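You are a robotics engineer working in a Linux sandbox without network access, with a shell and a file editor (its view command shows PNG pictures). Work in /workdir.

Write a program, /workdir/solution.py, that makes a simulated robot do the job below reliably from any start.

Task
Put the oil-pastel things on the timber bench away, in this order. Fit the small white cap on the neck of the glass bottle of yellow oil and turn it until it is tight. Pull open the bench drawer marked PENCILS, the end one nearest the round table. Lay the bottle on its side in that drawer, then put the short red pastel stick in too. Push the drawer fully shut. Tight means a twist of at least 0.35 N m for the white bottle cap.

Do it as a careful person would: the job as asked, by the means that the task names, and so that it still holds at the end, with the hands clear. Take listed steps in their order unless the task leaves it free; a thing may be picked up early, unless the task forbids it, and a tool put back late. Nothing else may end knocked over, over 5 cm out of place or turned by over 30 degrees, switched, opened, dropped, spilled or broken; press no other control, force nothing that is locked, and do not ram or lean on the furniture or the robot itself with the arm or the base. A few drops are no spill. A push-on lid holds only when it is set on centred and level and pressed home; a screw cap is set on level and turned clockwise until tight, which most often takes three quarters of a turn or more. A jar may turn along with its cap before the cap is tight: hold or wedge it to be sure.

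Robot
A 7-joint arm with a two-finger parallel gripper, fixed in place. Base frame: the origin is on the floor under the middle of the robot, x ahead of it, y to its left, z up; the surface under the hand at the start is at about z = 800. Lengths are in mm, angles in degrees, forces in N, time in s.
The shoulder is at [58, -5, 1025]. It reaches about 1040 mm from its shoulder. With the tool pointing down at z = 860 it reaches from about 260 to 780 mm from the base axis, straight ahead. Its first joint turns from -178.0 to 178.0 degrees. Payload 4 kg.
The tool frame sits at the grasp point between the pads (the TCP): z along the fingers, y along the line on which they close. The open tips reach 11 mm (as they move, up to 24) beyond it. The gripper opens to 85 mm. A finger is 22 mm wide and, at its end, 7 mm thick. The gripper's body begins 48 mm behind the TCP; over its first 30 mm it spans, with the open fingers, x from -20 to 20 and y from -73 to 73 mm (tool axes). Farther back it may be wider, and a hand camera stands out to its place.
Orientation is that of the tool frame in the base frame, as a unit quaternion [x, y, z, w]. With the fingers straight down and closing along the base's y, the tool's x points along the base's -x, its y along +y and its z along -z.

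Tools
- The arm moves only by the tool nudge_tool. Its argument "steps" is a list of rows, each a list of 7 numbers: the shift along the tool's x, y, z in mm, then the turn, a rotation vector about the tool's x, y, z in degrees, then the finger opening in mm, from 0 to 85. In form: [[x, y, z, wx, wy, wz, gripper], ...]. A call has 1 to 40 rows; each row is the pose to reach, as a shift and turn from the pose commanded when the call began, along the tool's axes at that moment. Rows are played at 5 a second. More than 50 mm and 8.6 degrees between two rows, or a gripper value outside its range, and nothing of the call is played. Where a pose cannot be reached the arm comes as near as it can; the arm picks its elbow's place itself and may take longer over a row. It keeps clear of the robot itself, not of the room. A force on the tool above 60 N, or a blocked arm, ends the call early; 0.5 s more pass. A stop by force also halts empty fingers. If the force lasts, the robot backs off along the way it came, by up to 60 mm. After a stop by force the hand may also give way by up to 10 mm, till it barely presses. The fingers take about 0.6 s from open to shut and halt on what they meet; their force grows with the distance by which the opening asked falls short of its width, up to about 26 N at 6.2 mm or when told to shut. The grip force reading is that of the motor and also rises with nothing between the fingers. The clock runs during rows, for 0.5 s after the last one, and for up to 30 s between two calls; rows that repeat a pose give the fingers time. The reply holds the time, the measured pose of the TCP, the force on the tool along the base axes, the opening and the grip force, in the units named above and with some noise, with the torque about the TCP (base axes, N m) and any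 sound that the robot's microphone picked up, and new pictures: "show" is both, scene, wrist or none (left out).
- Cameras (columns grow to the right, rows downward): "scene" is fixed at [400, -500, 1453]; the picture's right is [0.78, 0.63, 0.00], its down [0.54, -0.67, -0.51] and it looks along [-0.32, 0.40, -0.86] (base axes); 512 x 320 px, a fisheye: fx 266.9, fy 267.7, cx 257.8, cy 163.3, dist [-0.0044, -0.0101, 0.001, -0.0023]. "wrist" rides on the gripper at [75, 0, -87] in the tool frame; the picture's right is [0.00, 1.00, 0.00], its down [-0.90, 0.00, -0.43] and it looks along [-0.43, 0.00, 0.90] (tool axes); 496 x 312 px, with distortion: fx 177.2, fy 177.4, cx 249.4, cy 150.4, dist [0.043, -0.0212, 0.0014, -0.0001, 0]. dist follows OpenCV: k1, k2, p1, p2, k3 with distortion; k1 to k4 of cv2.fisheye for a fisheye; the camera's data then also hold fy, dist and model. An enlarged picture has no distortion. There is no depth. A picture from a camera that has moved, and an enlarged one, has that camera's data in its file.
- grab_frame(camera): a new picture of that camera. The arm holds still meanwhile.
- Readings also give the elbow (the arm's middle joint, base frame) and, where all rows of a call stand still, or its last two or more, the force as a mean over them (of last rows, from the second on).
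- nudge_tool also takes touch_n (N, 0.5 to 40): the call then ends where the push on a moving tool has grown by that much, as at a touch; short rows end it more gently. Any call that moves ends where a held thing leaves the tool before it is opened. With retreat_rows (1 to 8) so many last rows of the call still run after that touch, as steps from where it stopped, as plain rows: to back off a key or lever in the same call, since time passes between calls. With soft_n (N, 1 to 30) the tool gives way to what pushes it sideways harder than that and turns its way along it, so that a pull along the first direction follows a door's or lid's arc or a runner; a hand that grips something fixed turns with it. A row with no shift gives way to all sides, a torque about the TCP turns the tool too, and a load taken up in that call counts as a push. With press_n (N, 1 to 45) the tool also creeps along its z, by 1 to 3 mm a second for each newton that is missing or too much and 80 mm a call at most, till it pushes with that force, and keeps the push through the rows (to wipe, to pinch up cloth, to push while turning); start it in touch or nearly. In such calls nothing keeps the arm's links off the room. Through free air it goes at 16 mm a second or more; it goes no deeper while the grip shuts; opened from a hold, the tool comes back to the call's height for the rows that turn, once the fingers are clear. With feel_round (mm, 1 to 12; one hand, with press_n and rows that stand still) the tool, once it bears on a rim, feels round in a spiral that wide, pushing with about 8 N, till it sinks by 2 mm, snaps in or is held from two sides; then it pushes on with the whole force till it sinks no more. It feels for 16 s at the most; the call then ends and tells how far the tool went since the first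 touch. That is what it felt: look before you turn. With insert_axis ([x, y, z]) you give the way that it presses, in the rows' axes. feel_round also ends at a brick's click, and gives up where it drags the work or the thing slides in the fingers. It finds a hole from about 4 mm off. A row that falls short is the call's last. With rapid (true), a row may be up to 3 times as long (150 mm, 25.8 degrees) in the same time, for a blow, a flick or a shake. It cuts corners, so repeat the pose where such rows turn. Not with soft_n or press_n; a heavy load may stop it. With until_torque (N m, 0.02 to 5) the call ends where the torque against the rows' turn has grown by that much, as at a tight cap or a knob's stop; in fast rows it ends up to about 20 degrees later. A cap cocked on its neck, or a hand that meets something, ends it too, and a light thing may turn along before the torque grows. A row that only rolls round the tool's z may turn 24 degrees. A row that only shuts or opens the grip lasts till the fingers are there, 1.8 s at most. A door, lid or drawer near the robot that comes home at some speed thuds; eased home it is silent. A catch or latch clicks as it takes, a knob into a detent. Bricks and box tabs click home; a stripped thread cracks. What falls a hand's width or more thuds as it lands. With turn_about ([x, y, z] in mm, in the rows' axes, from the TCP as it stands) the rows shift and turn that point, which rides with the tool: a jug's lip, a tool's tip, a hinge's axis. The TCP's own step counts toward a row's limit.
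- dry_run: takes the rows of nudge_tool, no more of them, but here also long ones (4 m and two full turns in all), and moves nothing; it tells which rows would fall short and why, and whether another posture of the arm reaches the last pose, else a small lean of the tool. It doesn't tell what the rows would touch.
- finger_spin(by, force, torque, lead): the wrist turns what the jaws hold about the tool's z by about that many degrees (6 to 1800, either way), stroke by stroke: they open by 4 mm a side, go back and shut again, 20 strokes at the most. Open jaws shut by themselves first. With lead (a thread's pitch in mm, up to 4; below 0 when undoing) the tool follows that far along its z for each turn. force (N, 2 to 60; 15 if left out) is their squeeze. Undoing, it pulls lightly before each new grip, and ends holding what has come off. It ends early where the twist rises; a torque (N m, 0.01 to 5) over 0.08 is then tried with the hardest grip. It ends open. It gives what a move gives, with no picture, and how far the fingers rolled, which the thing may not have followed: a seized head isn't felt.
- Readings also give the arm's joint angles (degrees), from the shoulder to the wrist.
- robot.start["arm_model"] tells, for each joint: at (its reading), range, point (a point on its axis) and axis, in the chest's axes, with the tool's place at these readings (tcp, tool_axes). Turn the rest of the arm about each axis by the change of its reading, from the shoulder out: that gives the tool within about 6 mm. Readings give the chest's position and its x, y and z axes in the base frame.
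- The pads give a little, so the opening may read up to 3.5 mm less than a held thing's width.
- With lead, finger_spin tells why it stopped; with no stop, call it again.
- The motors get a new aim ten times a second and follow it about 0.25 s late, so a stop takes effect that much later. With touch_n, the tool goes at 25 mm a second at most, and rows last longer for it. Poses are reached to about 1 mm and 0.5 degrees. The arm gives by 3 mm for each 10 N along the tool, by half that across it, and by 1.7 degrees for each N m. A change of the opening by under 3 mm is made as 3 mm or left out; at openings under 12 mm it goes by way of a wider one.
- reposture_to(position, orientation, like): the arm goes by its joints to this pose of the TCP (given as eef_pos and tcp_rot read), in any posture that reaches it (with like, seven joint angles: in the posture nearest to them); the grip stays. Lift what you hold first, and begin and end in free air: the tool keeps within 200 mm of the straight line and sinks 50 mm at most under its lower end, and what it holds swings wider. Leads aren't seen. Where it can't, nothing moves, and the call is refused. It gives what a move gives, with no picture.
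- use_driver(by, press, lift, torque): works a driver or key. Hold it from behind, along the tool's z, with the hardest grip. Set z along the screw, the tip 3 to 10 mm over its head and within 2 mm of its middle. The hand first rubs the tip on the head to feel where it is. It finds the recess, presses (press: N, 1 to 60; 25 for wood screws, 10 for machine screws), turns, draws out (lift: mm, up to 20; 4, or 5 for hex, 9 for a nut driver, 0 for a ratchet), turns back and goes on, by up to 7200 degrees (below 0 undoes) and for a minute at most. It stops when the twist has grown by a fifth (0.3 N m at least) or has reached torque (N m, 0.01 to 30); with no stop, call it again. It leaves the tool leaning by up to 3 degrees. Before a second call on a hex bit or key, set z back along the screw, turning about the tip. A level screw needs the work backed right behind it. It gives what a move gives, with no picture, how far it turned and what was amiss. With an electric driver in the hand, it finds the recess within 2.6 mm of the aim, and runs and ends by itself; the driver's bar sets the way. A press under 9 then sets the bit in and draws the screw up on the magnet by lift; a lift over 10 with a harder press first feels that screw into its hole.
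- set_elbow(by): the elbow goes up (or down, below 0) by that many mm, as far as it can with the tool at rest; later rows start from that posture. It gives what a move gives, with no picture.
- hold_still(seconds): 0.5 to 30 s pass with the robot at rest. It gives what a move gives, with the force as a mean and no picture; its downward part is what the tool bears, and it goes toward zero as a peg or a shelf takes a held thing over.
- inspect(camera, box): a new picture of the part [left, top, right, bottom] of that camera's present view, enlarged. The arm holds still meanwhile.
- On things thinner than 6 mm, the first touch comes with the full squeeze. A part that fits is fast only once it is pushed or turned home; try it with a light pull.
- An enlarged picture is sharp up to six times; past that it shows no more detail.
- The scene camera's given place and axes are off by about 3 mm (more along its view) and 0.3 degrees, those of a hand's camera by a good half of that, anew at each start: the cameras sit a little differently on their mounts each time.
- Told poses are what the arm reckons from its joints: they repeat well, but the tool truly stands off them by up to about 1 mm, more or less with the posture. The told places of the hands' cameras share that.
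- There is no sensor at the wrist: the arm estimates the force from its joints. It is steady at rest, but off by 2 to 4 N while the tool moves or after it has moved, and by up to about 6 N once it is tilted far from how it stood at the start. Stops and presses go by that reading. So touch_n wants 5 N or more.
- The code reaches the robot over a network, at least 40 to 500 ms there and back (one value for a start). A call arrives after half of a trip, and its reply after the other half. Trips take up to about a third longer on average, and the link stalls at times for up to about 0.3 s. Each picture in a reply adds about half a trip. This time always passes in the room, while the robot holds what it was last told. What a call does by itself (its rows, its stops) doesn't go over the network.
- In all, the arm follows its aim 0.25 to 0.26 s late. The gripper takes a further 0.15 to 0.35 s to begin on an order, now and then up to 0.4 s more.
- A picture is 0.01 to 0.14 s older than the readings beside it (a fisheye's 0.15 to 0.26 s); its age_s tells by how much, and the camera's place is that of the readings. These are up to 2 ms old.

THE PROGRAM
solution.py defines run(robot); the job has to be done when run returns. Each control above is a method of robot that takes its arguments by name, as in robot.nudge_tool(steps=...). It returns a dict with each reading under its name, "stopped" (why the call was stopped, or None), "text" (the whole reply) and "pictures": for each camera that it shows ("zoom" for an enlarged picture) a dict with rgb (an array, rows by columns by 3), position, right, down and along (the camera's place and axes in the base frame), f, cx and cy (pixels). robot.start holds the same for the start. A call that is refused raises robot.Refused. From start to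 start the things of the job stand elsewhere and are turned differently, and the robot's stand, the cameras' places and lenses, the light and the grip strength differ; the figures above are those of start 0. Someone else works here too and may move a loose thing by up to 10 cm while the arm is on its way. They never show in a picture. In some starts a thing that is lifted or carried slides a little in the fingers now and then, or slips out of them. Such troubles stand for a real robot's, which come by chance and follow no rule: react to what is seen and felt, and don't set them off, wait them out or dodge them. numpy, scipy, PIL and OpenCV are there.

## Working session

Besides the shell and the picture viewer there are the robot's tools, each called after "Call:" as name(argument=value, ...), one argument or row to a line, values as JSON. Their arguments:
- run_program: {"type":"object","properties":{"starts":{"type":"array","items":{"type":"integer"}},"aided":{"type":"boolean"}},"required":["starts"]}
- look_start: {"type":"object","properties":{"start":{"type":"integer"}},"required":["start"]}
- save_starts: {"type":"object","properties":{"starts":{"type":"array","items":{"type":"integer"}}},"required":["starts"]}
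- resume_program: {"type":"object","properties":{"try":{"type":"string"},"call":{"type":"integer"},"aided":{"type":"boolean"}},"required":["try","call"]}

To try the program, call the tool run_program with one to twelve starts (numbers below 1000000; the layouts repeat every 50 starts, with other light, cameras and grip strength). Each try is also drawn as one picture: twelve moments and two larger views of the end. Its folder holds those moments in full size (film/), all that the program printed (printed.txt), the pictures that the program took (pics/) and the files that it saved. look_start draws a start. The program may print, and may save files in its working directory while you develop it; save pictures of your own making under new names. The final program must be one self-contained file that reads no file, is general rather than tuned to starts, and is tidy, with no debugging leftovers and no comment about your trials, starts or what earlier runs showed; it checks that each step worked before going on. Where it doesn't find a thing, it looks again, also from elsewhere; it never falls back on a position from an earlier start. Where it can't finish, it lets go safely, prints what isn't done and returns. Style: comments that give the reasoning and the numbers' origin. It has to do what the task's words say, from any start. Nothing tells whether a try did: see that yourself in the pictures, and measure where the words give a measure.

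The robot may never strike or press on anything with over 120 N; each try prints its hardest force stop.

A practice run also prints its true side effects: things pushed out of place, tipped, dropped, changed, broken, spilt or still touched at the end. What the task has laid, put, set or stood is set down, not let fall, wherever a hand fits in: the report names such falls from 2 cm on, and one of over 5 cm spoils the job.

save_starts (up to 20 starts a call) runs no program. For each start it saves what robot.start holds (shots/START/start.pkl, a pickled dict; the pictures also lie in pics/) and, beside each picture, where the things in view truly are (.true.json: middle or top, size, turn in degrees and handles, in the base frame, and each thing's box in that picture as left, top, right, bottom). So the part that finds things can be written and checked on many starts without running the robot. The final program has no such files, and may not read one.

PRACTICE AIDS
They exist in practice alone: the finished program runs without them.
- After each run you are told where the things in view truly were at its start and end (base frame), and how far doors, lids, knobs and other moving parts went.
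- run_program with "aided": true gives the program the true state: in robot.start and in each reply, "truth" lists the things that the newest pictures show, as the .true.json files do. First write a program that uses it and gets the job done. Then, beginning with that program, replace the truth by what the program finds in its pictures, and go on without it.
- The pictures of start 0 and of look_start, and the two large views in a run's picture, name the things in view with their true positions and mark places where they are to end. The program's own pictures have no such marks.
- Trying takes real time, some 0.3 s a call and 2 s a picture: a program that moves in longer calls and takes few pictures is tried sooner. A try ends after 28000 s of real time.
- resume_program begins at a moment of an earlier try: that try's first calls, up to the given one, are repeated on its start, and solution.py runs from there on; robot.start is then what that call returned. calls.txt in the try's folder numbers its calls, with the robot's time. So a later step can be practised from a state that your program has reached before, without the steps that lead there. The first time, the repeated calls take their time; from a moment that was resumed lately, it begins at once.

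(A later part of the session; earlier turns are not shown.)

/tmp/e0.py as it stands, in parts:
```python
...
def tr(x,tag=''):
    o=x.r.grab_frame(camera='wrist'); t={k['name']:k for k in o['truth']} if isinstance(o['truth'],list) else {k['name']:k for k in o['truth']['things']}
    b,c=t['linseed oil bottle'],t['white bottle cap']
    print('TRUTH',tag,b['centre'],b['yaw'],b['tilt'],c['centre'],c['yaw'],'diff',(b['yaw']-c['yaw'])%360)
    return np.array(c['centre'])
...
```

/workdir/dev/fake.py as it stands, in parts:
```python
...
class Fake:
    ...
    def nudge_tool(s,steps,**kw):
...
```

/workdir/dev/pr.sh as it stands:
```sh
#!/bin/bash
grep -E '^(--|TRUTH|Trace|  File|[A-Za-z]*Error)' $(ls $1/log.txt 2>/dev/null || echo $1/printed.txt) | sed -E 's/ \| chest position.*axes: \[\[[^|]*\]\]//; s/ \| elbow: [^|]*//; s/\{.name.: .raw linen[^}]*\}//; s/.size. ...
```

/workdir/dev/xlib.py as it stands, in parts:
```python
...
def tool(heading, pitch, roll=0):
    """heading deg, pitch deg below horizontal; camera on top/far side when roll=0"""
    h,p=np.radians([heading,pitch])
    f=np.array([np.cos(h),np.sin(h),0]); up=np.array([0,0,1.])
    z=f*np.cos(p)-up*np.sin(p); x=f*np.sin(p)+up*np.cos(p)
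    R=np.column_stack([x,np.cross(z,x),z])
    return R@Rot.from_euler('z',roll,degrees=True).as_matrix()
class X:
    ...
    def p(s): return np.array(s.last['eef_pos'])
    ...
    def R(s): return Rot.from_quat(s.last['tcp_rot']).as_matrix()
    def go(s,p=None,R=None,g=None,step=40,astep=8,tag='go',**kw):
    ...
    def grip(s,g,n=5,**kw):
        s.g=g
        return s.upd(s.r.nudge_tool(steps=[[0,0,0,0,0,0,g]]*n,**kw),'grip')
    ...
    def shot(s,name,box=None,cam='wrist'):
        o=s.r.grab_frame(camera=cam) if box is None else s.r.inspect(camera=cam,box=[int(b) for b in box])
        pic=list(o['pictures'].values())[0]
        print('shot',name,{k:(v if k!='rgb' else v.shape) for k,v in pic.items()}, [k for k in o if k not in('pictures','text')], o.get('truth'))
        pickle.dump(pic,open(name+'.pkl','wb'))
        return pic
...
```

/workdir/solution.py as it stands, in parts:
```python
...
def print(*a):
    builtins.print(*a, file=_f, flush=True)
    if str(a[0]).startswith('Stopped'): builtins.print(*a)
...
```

```bash
cd /workdir; sed -n 255,295p dev/parts/d_job.py; echo ----; grep -n -E "screw_cap|TRUTH|set_cap_on" runs/018_start104/log.txt | cut -c1-200
```

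```text
                poses = (self.way_in(begin, STANDOFF[name]) + [shifted(begin, lift * UP), shifted(end, lift * UP)]
                         + self.way_out(end, STANDOFF[name]))
                plans.append(Plan(poses, grasp.opening, cost + grasp.cost + 0.05 * abs(swing) + 0.5 * lift, (grasp.note, spot)))
        choice = self.choose(plans, but=name)
        if choice is None:
            return False
        width, spot = choice[0].note
        if self.pick(name, choice, width) is not None:
            begin, lifted, over, end, back, high = choice[0].poses[2:]
            self.carry(raised_to(self.hand.pose, lifted[2, 3]), speed=60)
            self.carry(over, speed=110, spin=25)
            self.set_down(end, choice[0].opening)
            self.things[name] = thing._replace(middle=at_height(spot, thing.middle[2]),
                                               heading=thing.heading + heading_of(end[:3, 1]) - heading_of(begin[:3, 1]))
            self.hand.go(back, speed=120)
            self.hand.go(high)
        return True

    def rearrange(self, *names):
        """Move the first of these things that can be moved."""
        if not any(self.bring_near(name) for name in names if name in self.things):
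            raise Stuck(f"the {names[0]} is out of reach")

    def grasps(self, name):
        """Ways to take a thing, each a plan of one pose with the width of a good hold."""
        thing = self.things[name]
        bearing = self.bearing(thing.middle)
        found = []
        if name == "bottle":
            # From the side, so that a quarter turn lays it down with the hand above it.
            for pitch, swing in itertools.product((15, 22, 29), range(-75, 76, 15)):
                middle = at_height(thing.middle, thing.floor + BOTTLE_GRIP_HEIGHT)
                pose = backed(tool_pose(middle, bearing + swing, pitch), 3)
                found.append(Plan([pose], 85.0, 0.06 * abs(swing) + 0.2 * abs(pitch - 22), 2 * BOTTLE_RADIUS))
        elif name == "cap":
            for pitch, swing in itertools.product((80, 70, 60, 50, 40, 30), range(-90, 91, 30)):
                found.append(Plan([pinch_pose(thing, bearing + swing, pitch)], 60.0,
                                  0.15 * (90 - pitch) + 0.03 * abs(swing), 2 * CAP_RADIUS))
        else:
            for pitch, quarter in itertools.product((80, 70, 60, 50, 40, 32, 25, 20), (0, 90, 180, 270)):
                by_ends = quarter % 180 > 0
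----
47:75 t112 go<settle<set_cap_on<cap_bottle p [437.7, -496.0, 976.5] F [-0.4, -1.0, 1.4] M [0.18, 0.29, -0.01] w 33.9 37.7 j [-55, 48, -7, 46, 6, 86, 130] 
48:76 t115 feel<set_cap_on<cap_bottle p [438.2, -495.9, 955.1] F [-0.9, -0.9, 2.0] M [-0.11, -0.03, -0.27] w 33.9 37.9 j [-56, 48, -8, 50, 5, 82, 131] stopped in row 12: the force on the tool changed 
49:77 t117 press<set_cap_on<cap_bottle p [438.2, -495.9, 955.0] F [-2.2, 0.6, 11.0] M [0.0, 0.08, -0.27] w 33.9 37.6 j [-56, 48, -8, 50, 5, 82, 131] mean force: [-1.87, 0.33, 8.49]
50:78 t125 twist<screw_cap<cap_bottle p [435.2, -498.3, 952.8] F [-2.4, -2.3, 10.5] M [-0.16, 0.48, -0.16] w 33.9 37.7 j [-36, 52, 46, 52, -34, 87, -119] 
51:TRUTH [434.0, -499.0, 872.0] -103.0 0 [434.0, -499.0, 936.0] -41.0 diff 244.0
52:80 t127 press<let_cap_go<screw_cap<cap_bottle p [438.0, -496.1, 952.6] F [-2.0, -0.8, 1.3] M [-0.01, 0.2, -0.21] w 33.9 37.6 j [-36, 52, 45, 51, -34, 87, -119] mean force: [-2.44, -1.39, 2.51]
53:81 t129 grip<let_cap_go<screw_cap<cap_bottle p [438.0, -496.1, 952.6] F [-0.2, -0.5, 0.5] M [0.04, 0.18, -0.28] w 52.0 0.1 j [-36, 52, 45, 51, -34, 87, -119] mean force: [-0.63, -0.54, 0.68]
54:82 t130 go<screw_cap<cap_bottle p [437.6, -496.3, 980.1] F [-0.7, -0.8, 1.2] M [-0.02, 0.02, -0.13] w 52.0 0.0 j [-37, 51, 46, 48, -34, 91, -120] 
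55:83 t132 twist<screw_cap<cap_bottle p [437.6, -496.0, 979.6] F [-1.9, -0.7, 0.7] M [0.01, -0.13, -0.37] w 52.0 0.1 j [-57, 48, -10, 46, 7, 87, -70] 
56:84 t134 grip<screw_cap<cap_bottle p [437.6, -496.0, 979.7] F [-2.0, -0.7, 0.7] M [0.01, -0.14, -0.38] w 21.1 0.0 j [-57, 48, -10, 46, 7, 87, -70] mean force: [-1.9, -0.67, 0.71]
57:85 t135 twist<screw_cap<cap_bottle p [438.0, -496.2, 979.6] F [-1.5, -0.2, 1.2] M [-0.14, -0.14, -0.06] w 21.1 0.1 j [-56, 48, -8, 46, 6, 87, -77] 
58:86 t136 twist<screw_cap<cap_bottle p [437.8, -496.4, 979.4] F [-1.7, -1.2, 0.9] M [0.13, -0.09, -0.12] w 21.1 0.1 j [-55, 48, -7, 46, 5, 87, -85] 
59:87 t137 go<settle<screw_cap<cap_bottle p [438.3, -495.3, 979.5] F [-0.4, 0.2, 0.2] M [-0.09, 0.02, -0.26] w 21.1 0.1 j [-55, 47, -6, 47, 5, 86, -85] 
60:88 t138 go<settle<screw_cap<cap_bottle p [438.0, -496.3, 978.7] F [-1.3, -1.2, 0.6] M [0.05, -0.2, 0.03] w 21.1 0.1 j [-55, 48, -7, 46, 5, 86, -85] 
61:89 t140 feel<screw_cap<cap_bottle p [438.0, -496.9, 971.1] F [-0.1, -0.4, 2.3] M [-0.22, 0.18, -0.11] w 21.1 0.6 j [-55, 48, -6, 47, 4, 85, -85] stopped in row 7: the force on the tool changed by a
62:90 t142 press<screw_cap<cap_bottle p [438.3, -497.2, 970.6] F [-3.3, 3.0, 22.2] M [0.18, 0.23, -0.04] w 21.6 2.0 j [-55, 48, -6, 48, 4, 84, -85] mean force: [-2.33, 2.19, 17.26]
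63:91 t144 press<screw_cap<cap_bottle p [437.9, -497.0, 970.7] F [-5.6, 5.4, 36.5] M [0.45, 0.56, 0.12] w 19.2 8.5 j [-55, 47, -6, 49, 4, 84, -84] mean force: [-3.8, 4.53, 34.11]
64:92 t146 twist<screw_cap<cap_bottle p [439.3, -497.3, 970.4] F [-5.5, 5.8, 44.5] M [0.38, 0.66, 0.26] w 20.8 5.3 j [-54, 47, -3, 48, 2, 84, -95] 
65:TRUTH [439.0, -496.0, 871.0] -107.0 0 [439.0, -496.0, 936.0] -52.0 diff 251.0
66:94 t149 twist<screw_cap<cap_bottle p [439.9, -497.6, 970.1] F [-2.9, 4.7, 45.0] M [0.21, 0.64, 0.06] w 20.8 4.7 j [-53, 47, 0, 49, 0, 83, -106] 
67:TRUTH [441.0, -497.0, 871.0] -112.0 0 [441.0, -497.0, 936.0] -61.0 diff 255.0
68:96 t151 twist<screw_cap<cap_bottle p [442.0, -499.0, 971.1] F [-1.1, -1.7, 4.1] M [-0.03, 0.11, -0.19] w 20.3 0.1 j [-52, 47, 2, 49, -2, 83, -115] stopped in row 6: the held thing left the tool; th
69:TRUTH [443.0, -497.0, 872.0] -117.0 1 [443.0, -496.0, 936.0] -67.0 diff 256.0
70:98 t154 twist<screw_cap<cap_bottle p [443.0, -500.1, 970.3] F [-5.6, 4.4, 43.2] M [0.33, 0.37, 0.0] w 18.9 5.7 j [-51, 46, 5, 50, -4, 81, -125] 
71:TRUTH [445.0, -497.0, 871.0] -123.0 0 [445.0, -498.0, 936.0] -73.0 diff 256.0
72:100 t156 press<screw_cap<cap_bottle p [441.7, -498.6, 971.4] F [0.0, 1.1, 1.3] M [-0.12, 0.12, 0.05] w 21.1 0.1 j [-51, 47, 6, 49, -4, 83, -125] mean force: [-1.24, -0.44, 15.55]|stopped in row 8: 
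```

```bash
cd /workdir; cat dev/xlib.py; cat /tmp/e0.py; sed -n 55,66p runs/018_start108/calls.txt | cut -c1-200; cat dev/pq.sh
```

```text
import numpy as np, cv2, pickle, json
from scipy.spatial.transform import Rotation as Rot
def unit(v): v=np.asarray(v,float); return v/np.linalg.norm(v)
def tool(heading, pitch, roll=0):
    """heading deg, pitch deg below horizontal; camera on top/far side when roll=0"""
    h,p=np.radians([heading,pitch])
    f=np.array([np.cos(h),np.sin(h),0]); up=np.array([0,0,1.])
    z=f*np.cos(p)-up*np.sin(p); x=f*np.sin(p)+up*np.cos(p)
    R=np.column_stack([x,np.cross(z,x),z])
    return R@Rot.from_euler('z',roll,degrees=True).as_matrix()
class X:
    def __init__(s,robot):
        s.r=robot; s.last=robot.start; s.g=85; s.n=0
    def upd(s,o,tag=''):
        if 'eef_pos' in o: s.last=o
        print('--',tag,o['text'].replace('\n',' | '))
        return o
    @property
    def p(s): return np.array(s.last['eef_pos'])
    @property
    def R(s): return Rot.from_quat(s.last['tcp_rot']).as_matrix()
    def go(s,p=None,R=None,g=None,step=40,astep=8,tag='go',**kw):
        p0,R0=s.p,s.R
        p=p0 if p is None else np.array(p,float); R=R0 if R is None else R
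        if g is not None: s.g=g
        d=R0.T@(p-p0); w=Rot.from_matrix(R0.T@R).as_rotvec(degrees=True)
        n=int(max(1,np.ceil(np.linalg.norm(d)/step),np.ceil(np.linalg.norm(w)/astep)))
        if n>40:
            s.go(p0+(p-p0)/2,R0@Rot.from_rotvec(w/2,degrees=True).as_matrix(),g,step,astep,tag,**kw)
            return s.go(p,R,g,step,astep,tag,**kw)
        rows=[[*map(float,d*k/n),*map(float,w*k/n),s.g] for k in range(1,n+1)]
        return s.upd(s.r.nudge_tool(steps=rows,**kw),tag)
    def grip(s,g,n=5,**kw):
        s.g=g
        return s.upd(s.r.nudge_tool(steps=[[0,0,0,0,0,0,g]]*n,**kw),'grip')
    def rep(s,p,R,like=None):
        kw={} if like is None else dict(like=list(map(float,like)))
        return s.upd(s.r.reposture_to(position=list(map(float,p)),orientation=list(map(float,Rot.from_matrix(R).as_quat())),**kw),'rep')
    def shot(s,name,box=None,cam='wrist'):
        o=s.r.grab_frame(camera=cam) if box is None else s.r.inspect(camera=cam,box=[int(b) for b in box])
        pic=list(o['pictures'].values())[0]
        print('shot',name,{k:(v if k!='rgb' else v.shape) for k,v in pic.items()}, [k for k in o if k not in('pictures','text')], o.get('truth'))
        pickle.dump(pic,open(name+'.pkl','wb'))
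        return pic
def proj(pic,P):
    P=np.atleast_2d(P)-pic['position']
    x=P@pic['right'];y=P@pic['down'];z=P@pic['along']
    a,b=x/z,y/z
    d=pic.get('dist')
    if d is not None and pic.get('model')=='radial':
        r2=a*a+b*b;k=1+d[0]*r2+d[1]*r2*r2
        a,b=a*k+2*d[2]*a*b+d[3]*(r2+2*a*a),b*k+d[2]*(r2+2*b*b)+2*d[3]*a*b
    return np.column_stack([pic['cx']+pic['f']*a,pic['cy']+pic.get('fy',pic['f'])*b])
def ray(pic,uv):
    uv=np.atleast_2d(uv).astype(float)
    K=np.array([[pic['f'],0,pic['cx']],[0,pic.get('fy',pic['f']),pic['cy']],[0,0,1]])
    d=pic.get('dist')
    n=cv2.undistortPoints(uv[:,None,:],K,None if d is None else np.array(d,float))[:,0]
    return n[:,:1]*pic['right']+n[:,1:]*pic['down']+pic['along']
def onz(pic,uv,z):
    r=ray(pic,uv); return pic['position']+r*((z-pic['position'][2])/r[:,2:])
def boxat(pic,P,w):
    c=proj(pic,P)[0]; h=w*312/496
    return [c[0]-w/2,c[1]-h/2,c[0]+w/2,c[1]+h/2]
import builtins
_f=open('log.txt','w')
def print(*a): builtins.print(*a,file=_f,flush=True)
def tr(x,tag=''):
    o=x.r.grab_frame(camera='wrist'); t={k['name']:k for k in o['truth']} if isinstance(o['truth'],list) else {k['name']:k for k in o['truth']['things']}
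    b,c=t['linseed oil bottle'],t['white bottle cap']
    print('TRUTH',tag,b['centre'],b['yaw'],b['tilt'],c['centre'],c['yaw'],'diff',(b['yaw']-c['yaw'])%360)
    return np.array(c['centre'])
def rows(x,r,tag,**kw): return x.upd(x.r.nudge_tool(steps=[[*map(float,k),x.g] for k in r],**kw),tag)
def twist(x,a,n,press): rows(x,[[0,0,0,0,0,a*(k+1)/n] for k in range(n)],f'tw{press}',press_n=press)
def press(x,p,n=6): rows(x,[[0]*6]*n,f'press{p}',press_n=p)
55 89.3 s nudge_tool
56 90.3 s nudge_tool
57 91.2 s nudge_tool
58 94.7 s nudge_tool
59 96.6 s nudge_tool
60 104.3 s nudge_tool
61 104.6 s grab_frame
62 107.1 s nudge_tool
63 108.8 s nudge_tool
64 110.0 s nudge_tool
65 111.8 s nudge_tool
66 113.5 s nudge_tool
#!/bin/bash
/workdir/dev/pr.sh $1 | sed -E 's/joints allow[^|]*//; s/tcp_rot[^|]*\|//; s/joint angles[^|]*//; s/grasp_force[^|]*//; s/\| +\|/|/g; s/time: //'
```

```bash
cd /workdir; cp solution.py /tmp/aided_018.py; cat > /tmp/e1.py <<'EOF'
def wr(x,tag):
    o=x.last; F=np.array(o['force']); M=np.array(o['moment']); h=(o['eef_pos'][2]-800)/1000
    c=np.array([(-h*F[0]-M[1]),(M[0]-h*F[1])])/max(F[2]+4,1)*1000
    print(tag,'p',o['eef_pos'],'F',F,'M',M,'cop',c.round(0),'w',o['grip_width'],o['grasp_force'],o['stopped'])
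    return F,c
def step(x,shift,a,n,press,tag,**kw):
    d=x.R.T@np.array([shift[0],shift[1],0.])
    o=x.r.nudge_tool(steps=[[*map(float,d*min(1,2*(k+1)/n)),0,0,a*(k+1)/n,x.g] for k in range(n)],press_n=press,**kw); x.last=o
    return wr(x,tag)
def run(robot):
    x=X(robot); x.g=0
    tr(x)
    F,c=step(x,(0,0),0,6,16,'p16')
    for P in (20,20,22,22):
        F,c=step(x,F[:2]*0.5,0,6,P,f'null{P}')
    tr(x)
    for P in (22,22,22,22,24,24,26,26):
        F,c=step(x,F[:2]*0.5,4,5,P,f'tw{P}'); tr(x)
EOF
cat dev/xlib.py /tmp/e1.py > solution.py
```

```text
(no output)
```

Call:
resume_program(
  try="018_start108",
  call=61,
  aided=true,
)

```text
start 108: the program crashed; ended at 105 s after 0 calls; force stops 0; side effects: oil bottle/cap is still touched; picture: runs/019_start108/film.png
truly, at the start (base frame, mm): linseed oil bottle middle [205.0, 895.0, 871.0], turned -85.0 degrees; pencils drawer middle [233.0, 697.0, 670.0], slid to 0.0 (shut 0.0, open 340.0); dark red pastel middle [94.0, 725.0, 806.0], turned 30.0 degrees
truly, at the end (base frame, mm): linseed oil bottle middle [222.0, 611.0, 872.0], turned -85.0 degrees; pencils drawer middle [233.0, 697.0, 670.0], slid to 0.0 (shut 0.0, open 340.0); dark red pastel middle [94.0, 725.0, 806.0], turned 30.0 degrees; white bottle cap middle [222.0, 611.0, 936.0], turned 95.0 degrees; raw linen canvas middle [550.0, 875.0, 809.0], turned 2.0 degrees
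truly, parts that move: pencils drawer slides from 0 (shut) to 340 (open) mm: 0 at the start, 0 to 0 on the way, 0 at the end; rags drawer slides from 0 (shut) to 340 (open) mm: 0 at the start, 0 to 0 on the way, 0 at the end
Traceback (most recent call last):
  File "solution.py", line 76, in run
    tr(x)
    ^^
NameError: name 'tr' is not defined. Did you mean: 'wr'?
```

```bash
cd /workdir; cat dev/xlib.py /tmp/e0.py /tmp/e1.py > solution.py
```

```text
(no output)
```

Call:
resume_program(
  try="018_start108",
  call=60,
  aided=true,
)

```text
start 108: the program ran to its end; ended at 132 s after 23 calls; force stops 0; side effects: oil bottle/cap is still touched; picture: runs/020_start108/film.png
truly, at the start (base frame, mm): linseed oil bottle middle [205.0, 895.0, 871.0], turned -85.0 degrees; pencils drawer middle [233.0, 697.0, 670.0], slid to 0.0 (shut 0.0, open 340.0); dark red pastel middle [94.0, 725.0, 806.0], turned 30.0 degrees
truly, at the end (base frame, mm): linseed oil bottle middle [223.0, 610.0, 871.0], turned -107.0 degrees; pencils drawer middle [233.0, 697.0, 670.0], slid to 0.0 (shut 0.0, open 340.0); dark red pastel middle [94.0, 725.0, 806.0], turned 30.0 degrees; white bottle cap middle [223.0, 610.0, 936.0], turned 66.0 degrees; raw linen canvas middle [550.0, 875.0, 809.0], turned 2.0 degrees
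truly, parts that move: pencils drawer slides from 0 (shut) to 340 (open) mm: 0 at the start, 0 to 0 on the way, 0 at the end; rags drawer slides from 0 (shut) to 340 (open) mm: 0 at the start, 0 to 0 on the way, 0 at the end
```

```bash
cd /workdir; cat $(ls -d runs/* | tail -1)/log.txt
```

```text
TRUTH  [222.0, 611.0, 872.0] -85.0 0 [222.0, 611.0, 936.0] 95.0 diff 180.0
p16 p [221.4, 611.2, 951.9] F [-0.8 -2.7 16.6] M [-0.39  0.    0.17] cop [6. 1.] w 33.5 22.5 None
null20 p [221.3, 611.1, 951.8] F [-0.2 -0.3 20.3] M [-0.37 -0.01  0.1 ] cop [  2. -13.] w 33.5 22.5 None
null20 p [221.3, 611.1, 951.8] F [ 0.1 -0.3 20.4] M [-0.31 -0.02  0.13] cop [  0. -11.] w 33.5 22.9 None
null22 p [221.2, 611.1, 951.8] F [ 0.6 -0.3 21.7] M [-0.26 -0.04  0.13] cop [-2. -8.] w 33.5 23.1 None
null22 p [221.3, 611.2, 951.7] F [-0.5 -2.2 21.7] M [-0.21 -0.07  0.12] cop [6. 5.] w 33.5 22.5 None
TRUTH  [222.0, 611.0, 871.0] -86.0 0 [222.0, 611.0, 936.0] 94.0 diff 180.0
tw22 p [221.3, 611.0, 951.7] F [ 1.1  0.  21. ] M [-0.02 -0.02  0.3 ] cop [-6. -1.] w 33.5 22.7 None
TRUTH  [222.0, 611.0, 871.0] -86.0 0 [222.0, 611.0, 936.0] 91.0 diff 183.0
tw22 p [221.3, 610.8, 951.6] F [ 0.2 -1.7 22.5] M [ 0.2  -0.16  0.4 ] cop [ 5. 17.] w 33.5 23.1 None
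TRUTH  [222.0, 611.0, 871.0] -87.0 0 [222.0, 611.0, 936.0] 87.0 diff 186.0
tw22 p [221.6, 610.4, 951.6] F [ 1.6 -0.8 21.7] M [0.01 0.09 0.27] cop [-13.   5.] w 33.5 22.5 None
TRUTH  [222.0, 611.0, 871.0] -91.0 0 [222.0, 611.0, 936.0] 83.0 diff 186.0
tw22 p [222.2, 609.6, 951.4] F [ 1.7  0.5 22.6] M [-0.1  -0.01  0.35] cop [-9. -7.] w 33.5 23.4 None
TRUTH  [223.0, 610.0, 871.0] -95.0 0 [223.0, 610.0, 936.0] 79.0 diff 186.0
tw24 p [222.3, 609.8, 951.2] F [-0.5 -0.6 24. ] M [-0.08  0.09  0.4 ] cop [-1.  0.] w 33.5 22.9 None
TRUTH  [223.0, 611.0, 871.0] -98.0 0 [223.0, 610.0, 936.0] 76.0 diff 186.0
tw24 p [222.3, 609.9, 951.1] F [ 0.6  0.2 23.7] M [-0.13  0.    0.3 ] cop [-3. -6.] w 33.5 23.1 None
TRUTH  [223.0, 610.0, 871.0] -100.0 0 [223.0, 610.0, 936.0] 73.0 diff 187.0
tw26 p [222.3, 609.9, 950.9] F [-0.7 -1.2 26.1] M [0.2  0.   0.23] cop [ 4. 13.] w 33.5 22.6 None
TRUTH  [223.0, 611.0, 871.0] -103.0 0 [223.0, 611.0, 936.0] 70.0 diff 187.0
tw26 p [222.0, 609.7, 950.9] F [ 1.1 -0.6 24.8] M [0.15 0.09 0.33] cop [-9.  8.] w 34.0 22.9 None
TRUTH  [223.0, 610.0, 871.0] -106.0 0 [223.0, 610.0, 936.0] 66.0 diff 188.0
```

```bash
cd /workdir; cat >> /tmp/e0.py <<'EOF'
def wr(x,tag):
    o=x.last; F=np.array(o['force']); M=np.array(o['moment']); h=(o['eef_pos'][2]-800)/1000
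    c=np.array([(-h*F[0]-M[1]),(M[0]-h*F[1])])/max(F[2]+4,1)*1000
    print(tag,'p',o['eef_pos'],'F',F,'M',M,'cop',c.round(0),'w',o['grip_width'],o['grasp_force'],o['stopped'])
    return F,c
def step(x,shift,a,n,press,tag,**kw):
    d=x.R.T@np.array([shift[0],shift[1],0.])
    o=x.r.nudge_tool(steps=[[*map(float,d*min(1,2*(k+1)/n)),0,0,a*(k+1)/n,x.g] for k in range(n)],press_n=press,**kw); x.last=o
    return wr(x,tag)
def upd(s,o,tag=''):
    s.last=o; wr(s,tag); return o
X.upd=upd
EOF
cat > /tmp/e1.py <<'EOF'
def run(robot):
    x=X(robot); x.g=85
    c=tr(x)
    x.grip(85)
    R=tool(np.degrees(np.arctan2(x.R[1,0],x.R[0,0])),90)
    x.go([c[0],c[1],925],R,step=8); x.go([c[0],c[1],925],R,step=8)
    x.go([c[0],c[1],880],step=2,touch_n=6,tag='touch')
    tr(x); x.shot('a')
    F,c=step(x,(0,0),0,6,16,'p16')
    for P in (22,30,36,40):
        F,c=step(x,F[:2]*0.4,0,6,P,f'null{P}')
    tr(x)
    for P in (40,)*7:
        F,c=step(x,F[:2]*0.4,4,5,P,f'tw{P}'); tr(x)
    x.shot('b')
EOF
cat dev/xlib.py /tmp/e0.py /tmp/e1.py > solution.py
```

```text
(no output)
```

Call:
resume_program(
  try="018_start108",
  call=65,
  aided=true,
)

```text
start 108: the program ran to its end; ended at 149 s after 28 calls; force stops 0; side effects: oil bottle/cap is still touched; picture: runs/021_start108/film.png
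truly, at the start (base frame, mm): linseed oil bottle middle [205.0, 895.0, 871.0], turned -85.0 degrees; pencils drawer middle [233.0, 697.0, 670.0], slid to 0.0 (shut 0.0, open 340.0); dark red pastel middle [94.0, 725.0, 806.0], turned 30.0 degrees
truly, at the end (base frame, mm): linseed oil bottle middle [224.0, 611.0, 871.0], turned -97.0 degrees; pencils drawer middle [233.0, 697.0, 670.0], slid to 0.0 (shut 0.0, open 340.0); dark red pastel middle [94.0, 725.0, 806.0], turned 30.0 degrees; white bottle cap middle [224.0, 610.0, 935.0], turned 70.0 degrees; raw linen canvas middle [550.0, 875.0, 809.0], turned 2.0 degrees; rags drawer middle [578.0, 697.0, 670.0], slid to 0.0 (shut 0.0, open 340.0)
truly, parts that move: pencils drawer slides from 0 (shut) to 340 (open) mm: 0 at the start, 0 to 0 on the way, 0 at the end; rags drawer slides from 0 (shut) to 340 (open) mm: 0 at the start, 0 to 0 on the way, 0 at the end
```

```bash
cd /workdir; cut -c1-200 $(ls -d runs/* | tail -1)/log.txt
```

```text
TRUTH  [222.0, 611.0, 871.0] -85.0 0 [222.0, 611.0, 936.0] 95.0 diff 180.0
grip p [219.5, 611.5, 979.5] F [-0.1 -0.9 -0.4] M [0.19 0.18 0.09] cop [-45.  98.] w 85.3 0.1 None
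go p [222.6, 610.7, 924.2] F [-1.6  0.2  0. ] M [ 0.03 -0.14  0.06] cop [85.  1.] w 85.3 0.2 None
go p [221.5, 611.5, 925.4] F [-1.   0.8 -1.3] M [-0.05 -0.07  0.09] cop [ 72. -56.] w 85.3 0.1 None
touch p [222.2, 610.8, 897.8] F [-0.5  0.5  1.6] M [-0.07  0.08  0.18] cop [ -6. -21.] w 85.3 0.2 stopped in row 17: the force on the tool changed by as much as was asked; the commanded pose now lies 
TRUTH  [222.0, 611.0, 871.0] -85.0 0 [222.0, 611.0, 936.0] 95.0 diff 180.0
shot a {'position': array([295.8, 625.2, 985. ]), 'right': array([ 0.19  , -0.9818, -0.0017]), 'down': array([-0.8868, -0.1724,  0.4287]), 'along': array([-0.4213, -0.0799, -0.9034]), 'f': 177.2, 'cx'
p16 p [222.4, 611.7, 897.8] F [-1.8 -4.8 15.3] M [ 0.05 -0.03  0.02] cop [11. 27.] w 85.3 0.1 None
null22 p [222.2, 611.6, 897.4] F [-1.  -3.8 22.5] M [0.01 0.11 0.04] cop [-0. 14.] w 85.3 0.0 None
null30 p [222.2, 611.7, 897.3] F [-0.1 -2.4 29.5] M [-0.12  0.16  0.05] cop [-4.  3.] w 85.3 0.1 None
null36 p [222.3, 611.8, 897.3] F [ 0.  -1.9 35.7] M [-0.2   0.2   0.05] cop [-5. -0.] w 85.3 0.2 None
null40 p [222.1, 612.0, 897.0] F [-0.3 -3.  39.5] M [-0.25  0.18  0.06] cop [-3.  1.] w 85.3 0.1 None
TRUTH  [222.0, 611.0, 871.0] -85.0 0 [222.0, 611.0, 936.0] 95.0 diff 180.0
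tw40 p [222.1, 611.7, 897.0] F [ 1.6  0.6 38.8] M [-0.35  0.25  0.33] cop [ -9. -10.] w 85.3 0.1 None
TRUTH  [222.0, 611.0, 871.0] -85.0 0 [222.0, 611.0, 936.0] 92.0 diff 183.0
tw40 p [222.2, 611.7, 897.0] F [-0.4 -1.8 41.3] M [-0.32  0.07  0.4 ] cop [-1. -3.] w 85.3 0.1 None
TRUTH  [222.0, 611.0, 871.0] -86.0 0 [222.0, 611.0, 936.0] 88.0 diff 186.0
tw40 p [222.2, 611.6, 896.9] F [ 1.2 -0.5 39.2] M [-0.31  0.32  0.44] cop [-10.  -6.] w 85.3 0.0 None
TRUTH  [222.0, 611.0, 871.0] -86.0 0 [222.0, 611.0, 936.0] 84.0 diff 190.0
tw40 p [222.5, 611.6, 897.0] F [ 1.7  0.5 38.9] M [-0.37  0.39  0.37] cop [-13. -10.] w 85.3 0.0 None
TRUTH  [222.0, 611.0, 871.0] -88.0 0 [222.0, 611.0, 936.0] 81.0 diff 191.0
tw40 p [223.0, 611.8, 897.1] F [ 0.4 -2.1 41.1] M [-0.29  0.35  0.48] cop [-9. -2.] w 85.3 0.0 None
TRUTH  [223.0, 611.0, 871.0] -90.0 0 [223.0, 611.0, 936.0] 77.0 diff 193.0
tw40 p [224.1, 610.9, 897.2] F [ 0.4  0.6 40.5] M [-0.26  0.2   0.38] cop [-5. -7.] w 85.3 0.1 None
TRUTH  [224.0, 611.0, 871.0] -94.0 0 [224.0, 611.0, 936.0] 74.0 diff 192.0
tw40 p [224.5, 610.9, 897.1] F [ 0.6 -0.7 40.3] M [-0.4   0.15  0.39] cop [-5. -7.] w 85.3 0.0 None
TRUTH  [224.0, 611.0, 871.0] -97.0 0 [224.0, 610.0, 935.0] 70.0 diff 193.0
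shot b {'position': array([296.1, 587.1, 983.4]), 'right': array([-0.2835, -0.9585, -0.0316]), 'down': array([-0.8674,  0.2422,  0.4347]), 'along': array([-0.409 ,  0.1506, -0.9   ]), 'f': 177.2, 'cx'
```

```bash
cd /workdir; cat > /tmp/e1.py <<'EOF'
def run(robot):
    x=X(robot); x.g=0
    p0=x.p.copy(); R=x.R.copy(); tr(x)
    for d in ((2,0),(3,0),(4,0),(0,3),(0,4.5),(-6,0)):
        print('=====',d)
        t=p0+[d[0],d[1],0]
        for k in range(4):
            x.go(t,R,step=8)
            if np.linalg.norm(x.p-t)<0.9: break
        tr(x)
        x.go(t-[0,0,28],R,step=2.4,touch_n=6,tag='touch'); tr(x)
        step(x,(0,0),0,6,10,'p10'); tr(x)
        step(x,(0,0),0,8,1,'p1')
        x.go(x.p+[0,0,22],R,step=8)
EOF
cat dev/xlib.py /tmp/e0.py /tmp/e1.py > solution.py
```

```text
(no output)
```

Call:
resume_program(
  try="018_start108",
  call=57,
  aided=true,
)

```text
start 108: the program ran to its end; ended at 156 s after 52 calls; force stops 0; side effects: oil bottle/cap is still touched; picture: runs/022_start108/film.png
truly, at the start (base frame, mm): linseed oil bottle middle [205.0, 895.0, 871.0], turned -85.0 degrees; pencils drawer middle [233.0, 697.0, 670.0], slid to 0.0 (shut 0.0, open 340.0); dark red pastel middle [94.0, 725.0, 806.0], turned 30.0 degrees
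truly, at the end (base frame, mm): linseed oil bottle middle [220.0, 611.0, 871.0], turned -63.0 degrees; pencils drawer middle [233.0, 697.0, 670.0], slid to 0.0 (shut 0.0, open 340.0); dark red pastel middle [94.0, 725.0, 806.0], turned 30.0 degrees; white bottle cap middle [214.0, 611.0, 974.0], turned 4.0 degrees
truly, parts that move: pencils drawer slides from 0 (shut) to 340 (open) mm: 0 at the start, 0 to 0 on the way, 0 at the end; rags drawer slides from 0 (shut) to 340 (open) mm: 0 at the start, 0 to 0 on the way, 0 at the end
```

```bash
cd /workdir; cut -c1-130 $(ls -d runs/* | tail -1)/log.txt | grep -v "^go"
```

```text
TRUTH  [220.0, 611.0, 871.0] -63.0 0 [220.0, 611.0, 960.0] 4.0 diff 293.0
===== (2, 0)
TRUTH  [220.0, 611.0, 871.0] -63.0 0 [222.0, 612.0, 960.0] 4.0 diff 293.0
touch p [222.0, 611.2, 969.1] F [ 0.2  0.2 -0.3] M [-0.14  0.12  0.2 ] cop [-42. -47.] w 33.5 22.5 stopped in row 7: the force on 
TRUTH  [220.0, 611.0, 871.0] -63.0 0 [223.0, 611.0, 954.0] 4.0 diff 293.0
p10 p [221.9, 611.4, 969.0] F [ 0.8 -1.4 10.4] M [-0.13  0.23  0.22] cop [-25.   7.] w 33.5 22.6 None
TRUTH  [220.0, 611.0, 871.0] -63.0 0 [222.0, 612.0, 954.0] 4.0 diff 293.0
p1 p [221.2, 611.5, 968.9] F [ 0.9 -0.1  1.3] M [-0.06  0.23  0.13] cop [-72.  -8.] w 33.5 22.7 None
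===== (3, 0)
TRUTH  [220.0, 611.0, 871.0] -63.0 0 [223.0, 611.0, 961.0] 4.0 diff 293.0
touch p [222.4, 611.5, 969.0] F [-0.3  0.   0.9] M [-0.19  0.    0.19] cop [ 10. -39.] w 33.5 23.1 stopped in row 6: the force on 
TRUTH  [220.0, 611.0, 871.0] -63.0 0 [223.0, 611.0, 954.0] 4.0 diff 293.0
p10 p [222.3, 611.8, 968.9] F [-0.6 -2.  10.6] M [-0.26  0.12  0.2 ] cop [-1.  5.] w 33.5 22.8 None
TRUTH  [220.0, 611.0, 872.0] -63.0 0 [223.0, 612.0, 954.0] 4.0 diff 293.0
p1 p [222.7, 610.9, 968.9] F [-0.4 -0.6  0.3] M [-0.02  0.05  0.15] cop [ 4. 19.] w 33.5 23.1 None
===== (4, 0)
TRUTH  [220.0, 611.0, 871.0] -63.0 0 [225.0, 611.0, 960.0] 4.0 diff 293.0
touch p [224.0, 611.4, 969.2] F [ 0.3 -0.6  0.4] M [0.03 0.15 0.19] cop [-46.  30.] w 33.5 22.6 stopped in row 7: the force on the
TRUTH  [220.0, 611.0, 871.0] -63.0 0 [225.0, 611.0, 954.0] 4.0 diff 293.0
p10 p [224.0, 611.5, 969.1] F [-0.1 -2.2 10. ] M [-0.05  0.29  0.22] cop [-20.  23.] w 33.5 23.0 None
TRUTH  [220.0, 611.0, 871.0] -63.0 0 [225.0, 612.0, 954.0] 4.0 diff 293.0
p1 p [224.2, 611.0, 969.2] F [ 0.3 -0.6  1. ] M [0.04 0.21 0.17] cop [-52.  28.] w 33.5 23.4 None
===== (0, 3)
TRUTH  [220.0, 611.0, 871.0] -63.0 0 [221.0, 614.0, 961.0] 4.0 diff 293.0
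touch p [219.6, 614.3, 969.0] F [-0.8  0.5  0. ] M [-0.13  0.01  0.19] cop [ 31. -54.] w 33.5 22.6 stopped in row 6: the force on 
TRUTH  [220.0, 611.0, 871.0] -63.0 0 [220.0, 614.0, 954.0] 4.0 diff 293.0
p10 p [219.6, 614.6, 968.9] F [-1.  -0.8 10.7] M [-0.3   0.05  0.18] cop [  8. -11.] w 33.5 22.4 None
TRUTH  [220.0, 611.0, 871.0] -63.0 0 [220.0, 615.0, 954.0] 4.0 diff 293.0
p1 p [219.1, 614.3, 969.0] F [-0.6  0.8  1.6] M [-0.04 -0.01  0.19] cop [ 20. -31.] w 33.5 23.2 None
===== (0, 4.5)
TRUTH  [220.0, 611.0, 871.0] -63.0 0 [221.0, 616.0, 961.0] 4.0 diff 293.0
touch p [219.7, 616.5, 969.2] F [ 0.3 -0.9  0.2] M [0.11 0.16 0.08] cop [-50.  62.] w 33.5 22.6 stopped in row 6: the force on the
TRUTH  [220.0, 611.0, 871.0] -63.0 0 [221.0, 616.0, 954.0] 4.0 diff 293.0
p10 p [219.7, 616.7, 969.1] F [-0.8 -0.7  9.8] M [-0.12  0.07  0.09] cop [ 5. -0.] w 33.5 23.0 None
TRUTH  [220.0, 611.0, 871.0] -63.0 0 [221.0, 616.0, 954.0] 4.0 diff 293.0
p1 p [219.8, 616.4, 969.1] F [0.2 0.5 0.7] M [-0.06  0.14  0.05] cop [-37. -31.] w 33.5 22.5 None
===== (-6, 0)
TRUTH  [220.0, 611.0, 871.0] -63.0 0 [214.0, 611.0, 961.0] 4.0 diff 293.0
touch p [213.6, 611.5, 969.1] F [ 0.1 -0.2  0. ] M [ 0.05  0.07 -0.07] cop [-22.  21.] w 33.5 22.8 stopped in row 6: the force on 
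TRUTH  [220.0, 611.0, 871.0] -63.0 0 [214.0, 611.0, 954.0] 4.0 diff 293.0
p10 p [213.7, 611.9, 969.0] F [-0.4 -2.3  9.5] M [-0.03 -0.06 -0.1 ] cop [ 9. 27.] w 33.5 22.8 None
TRUTH  [220.0, 611.0, 872.0] -63.0 0 [215.0, 612.0, 954.0] 4.0 diff 293.0
p1 p [213.7, 612.1, 969.1] F [-0.5 -0.8  1.5] M [ 0.17 -0.03 -0.03] cop [21. 56.] w 33.5 22.7 None
```

```bash
cd /workdir; cat > /tmp/e1.py <<'EOF'
def run(robot):
    x=X(robot); x.g=0
    p0=x.p.copy(); R=x.R.copy(); c0=tr(x)
    for d in ((2,0),(-3,0),(0,4),(0,-3),(-3.5,3.5),(1.2,0)):
        print('=====',d)
        o=robot.grab_frame(camera='wrist'); t={k['name']:k for k in o['truth']}
        off=np.array(t['linseed oil bottle']['centre'])-t['white bottle cap']['centre']
        t=np.array([x.p[0]+off[0]+d[0],x.p[1]+off[1]+d[1],p0[2]])
        for k in range(4):
            x.go(t,R,step=8)
            if np.linalg.norm(x.p-t)<0.9: break
        tr(x)
        x.go(t-[0,0,28],R,step=2.4,touch_n=6,tag='touch'); tr(x)
        o=robot.nudge_tool(steps=[[0]*7]*4,press_n=10,feel_round=5); x.upd(o,'feel'); print(o['time'],o['text'].split('\n')[-2:]); tr(x)
        step(x,(0,0),0,8,1,'p1'); tr(x)
        x.go([*x.p[:2],p0[2]],R,step=3); tr(x)
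EOF
cat dev/xlib.py /tmp/e0.py /tmp/e1.py > solution.py
```

```text
(no output)
```

Call:
resume_program(
  try="018_start108",
  call=57,
  aided=true,
)

```text
start 108: the program ran to its end; ended at 243 s after 68 calls; force stops 0; side effects: oil bottle/cap is still touched; picture: runs/023_start108/film.png
truly, at the start (base frame, mm): linseed oil bottle middle [205.0, 895.0, 871.0], turned -85.0 degrees; pencils drawer middle [233.0, 697.0, 670.0], slid to 0.0 (shut 0.0, open 340.0); dark red pastel middle [94.0, 725.0, 806.0], turned 30.0 degrees
truly, at the end (base frame, mm): linseed oil bottle middle [230.0, 610.0, 892.0], turned -51.0 degrees; pencils drawer middle [233.0, 697.0, 670.0], slid to 0.0 (shut 0.0, open 340.0); dark red pastel middle [94.0, 725.0, 806.0], turned 30.0 degrees; white bottle cap middle [229.0, 611.0, 959.0], turned 5.0 degrees; raw linen canvas middle [550.0, 875.0, 809.0], turned 2.0 degrees
truly, parts that move: pencils drawer slides from 0 (shut) to 340 (open) mm: 0 at the start, 0 to 0 on the way, 0 at the end
```

```bash
cd /workdir; cut -c1-330 $(ls -d runs/* | tail -1)/log.txt | grep -v "^go" | sed -E 's/ M \[.*w / w /'
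```

```text
TRUTH  [220.0, 611.0, 871.0] -63.0 0 [220.0, 611.0, 960.0] 4.0 diff 293.0
===== (2, 0)
TRUTH  [220.0, 611.0, 871.0] -63.0 0 [222.0, 612.0, 960.0] 4.0 diff 293.0
touch p [222.1, 611.0, 969.1] F [0.  1.1 0.1] w lies on the row's line, as far along as the tool got
TRUTH  [220.0, 611.0, 871.0] -63.0 0 [223.0, 611.0, 954.0] 4.0 diff 293.0
feel p [223.9, 615.9, 970.0] F [-2.2 -2.1  6.9] w 33.5 22.7 None
113.3 ['chest position: [-0.2, -0.2, 1024.8]', 'chest axes: [[1.0, 0.0, 0.0001], [0.0, 1.0, 0.0002], [-0.0001, -0.0002, 1.0]]']
TRUTH  [221.0, 613.0, 872.0] -63.0 2 [225.0, 616.0, 955.0] 4.0 diff 293.0
p1 p [224.0, 615.8, 970.1] F [-1.8 -1.8  1.2] w 33.5 22.5 None
TRUTH  [221.0, 613.0, 872.0] -62.0 2 [225.0, 616.0, 955.0] 4.0 diff 294.0
TRUTH  [220.0, 611.0, 871.0] -62.0 0 [226.0, 616.0, 959.0] 4.0 diff 294.0
===== (-3, 0)
TRUTH  [220.0, 611.0, 871.0] -62.0 0 [217.0, 610.0, 960.0] 4.0 diff 294.0
touch p [215.8, 611.2, 969.0] F [-0.5 -0.4  1.1] w lies on the row's line, as far along as the tool got
TRUTH  [220.0, 611.0, 871.0] -62.0 0 [217.0, 611.0, 954.0] 4.0 diff 294.0
feel p [221.0, 609.0, 969.4] F [-0.7 -0.2  6.1] w 33.5 22.7 None
139.8 ['chest position: [-0.2, -0.1, 1024.8]', 'chest axes: [[1.0, 0.0, 0.0001], [0.0, 1.0, 0.0001], [-0.0001, -0.0001, 1.0]]']
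TRUTH  [223.0, 610.0, 872.0] -63.0 2 [222.0, 609.0, 954.0] 3.0 diff 294.0
p1 p [221.2, 608.8, 969.3] F [-1.1 -0.8  2.1] w 33.5 22.9 None
TRUTH  [223.0, 610.0, 872.0] -63.0 2 [222.0, 609.0, 954.0] 4.0 diff 293.0
TRUTH  [220.0, 611.0, 871.0] -63.0 0 [223.0, 608.0, 957.0] 4.0 diff 293.0
===== (0, 4)
TRUTH  [220.0, 611.0, 871.0] -63.0 0 [220.0, 615.0, 960.0] 4.0 diff 293.0
touch p [218.8, 615.3, 969.0] F [ 2.1 -0.3  0.3] w lies on the row's line, as far along as the tool got
TRUTH  [220.0, 611.0, 871.0] -63.0 0 [220.0, 615.0, 954.0] 4.0 diff 293.0
feel p [223.7, 612.9, 969.6] F [-1.1  0.1  7. ] w 33.5 23.0 None
166.4 ['chest position: [-0.2, -0.1, 1024.8]', 'chest axes: [[1.0, 0.0, 0.0001], [0.0, 1.0, 0.0001], [-0.0001, -0.0001, 1.0]]']
TRUTH  [223.0, 610.0, 872.0] -63.0 2 [225.0, 613.0, 955.0] 4.0 diff 293.0
p1 p [225.0, 612.9, 969.9] F [-1.1  1.1  1.6] w 33.5 23.0 None
TRUTH  [223.0, 610.0, 872.0] -63.0 2 [226.0, 613.0, 955.0] 4.0 diff 293.0
TRUTH  [221.0, 611.0, 871.0] -63.0 0 [226.0, 612.0, 959.0] 4.0 diff 293.0
===== (0, -3)
TRUTH  [221.0, 611.0, 871.0] -63.0 0 [221.0, 608.0, 961.0] 4.0 diff 293.0
touch p [220.4, 609.0, 968.9] F [-0.6  1.  -0.8] w lies on the row's line, as far along as the tool got
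TRUTH  [221.0, 611.0, 871.0] -63.0 0 [221.0, 609.0, 954.0] 4.0 diff 293.0
feel p [221.1, 608.5, 953.5] F [-0.6 -1.9 -0.6] w the measured one
180.5 ['chest axes: [[1.0, 0.0, 0.0], [0.0, 1.0, 0.0], [0.0, 0.0, 1.0]]', 'stopped in row 4: it sank and bears again, or is held from two sides; the commanded pose is now the measured one']
TRUTH  [222.0, 608.0, 872.0] -63.0 0 [222.0, 608.0, 939.0] 4.0 diff 293.0
p1 p [221.2, 608.4, 953.5] F [-0.5 -1.7 -0.1] w 33.5 22.6 None
TRUTH  [222.0, 608.0, 872.0] -63.0 0 [222.0, 608.0, 939.0] 4.0 diff 293.0
TRUTH  [222.0, 609.0, 871.0] -63.0 0 [222.0, 609.0, 961.0] 4.0 diff 293.0
===== (-3.5, 3.5)
TRUTH  [222.0, 609.0, 871.0] -63.0 0 [219.0, 612.0, 961.0] 4.0 diff 293.0
touch p [218.2, 611.1, 968.9] F [0.  0.5 0.8] w lies on the row's line, as far along as the tool got
TRUTH  [222.0, 609.0, 871.0] -63.0 0 [219.0, 611.0, 954.0] 4.0 diff 293.0
feel p [222.8, 609.1, 969.6] F [-0.8 -0.1  6. ] w 33.5 23.3 None
208.9 ['chest position: [-0.2, -0.1, 1024.8]', 'chest axes: [[1.0, 0.0, 0.0001], [0.0, 1.0, 0.0001], [-0.0001, -0.0001, 1.0]]']
TRUTH  [225.0, 608.0, 872.0] -63.0 2 [224.0, 609.0, 954.0] 4.0 diff 293.0
p1 p [224.9, 607.7, 969.1] F [0.8 0.7 0.9] w 33.5 22.5 None
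TRUTH  [222.0, 609.0, 871.0] -63.0 0 [226.0, 608.0, 954.0] 4.0 diff 293.0
TRUTH  [222.0, 609.0, 871.0] -63.0 0 [225.0, 607.0, 960.0] 4.0 diff 293.0
===== (1.2, 0)
TRUTH  [222.0, 609.0, 871.0] -63.0 0 [224.0, 610.0, 960.0] 4.0 diff 293.0
touch p [222.8, 608.9, 953.4] F [-0.6  0.3 -0.9] w lies on the row's line, as far along as the tool got
TRUTH  [224.0, 609.0, 871.0] -63.0 0 [224.0, 609.0, 938.0] 4.0 diff 293.0
feel p [225.6, 612.3, 953.3] F [-2.5  1.2  6.4] w 33.5 22.9 None
236.7 ['chest position: [-0.2, -0.1, 1024.8]', 'chest axes: [[1.0, 0.0, 0.0001], [0.0, 1.0, 0.0001], [-0.0001, -0.0001, 1.0]]']
TRUTH  [226.0, 614.0, 872.0] -48.0 1 [226.0, 613.0, 939.0] 6.0 diff 306.0
p1 p [228.1, 611.1, 953.1] F [-2.2  2.1  1.1] w 33.5 22.8 None
TRUTH  [230.0, 611.0, 872.0] -51.0 0 [229.0, 611.0, 938.0] 5.0 diff 304.0
TRUTH  [230.0, 610.0, 892.0] -51.0 1 [229.0, 611.0, 959.0] 5.0 diff 304.0
```

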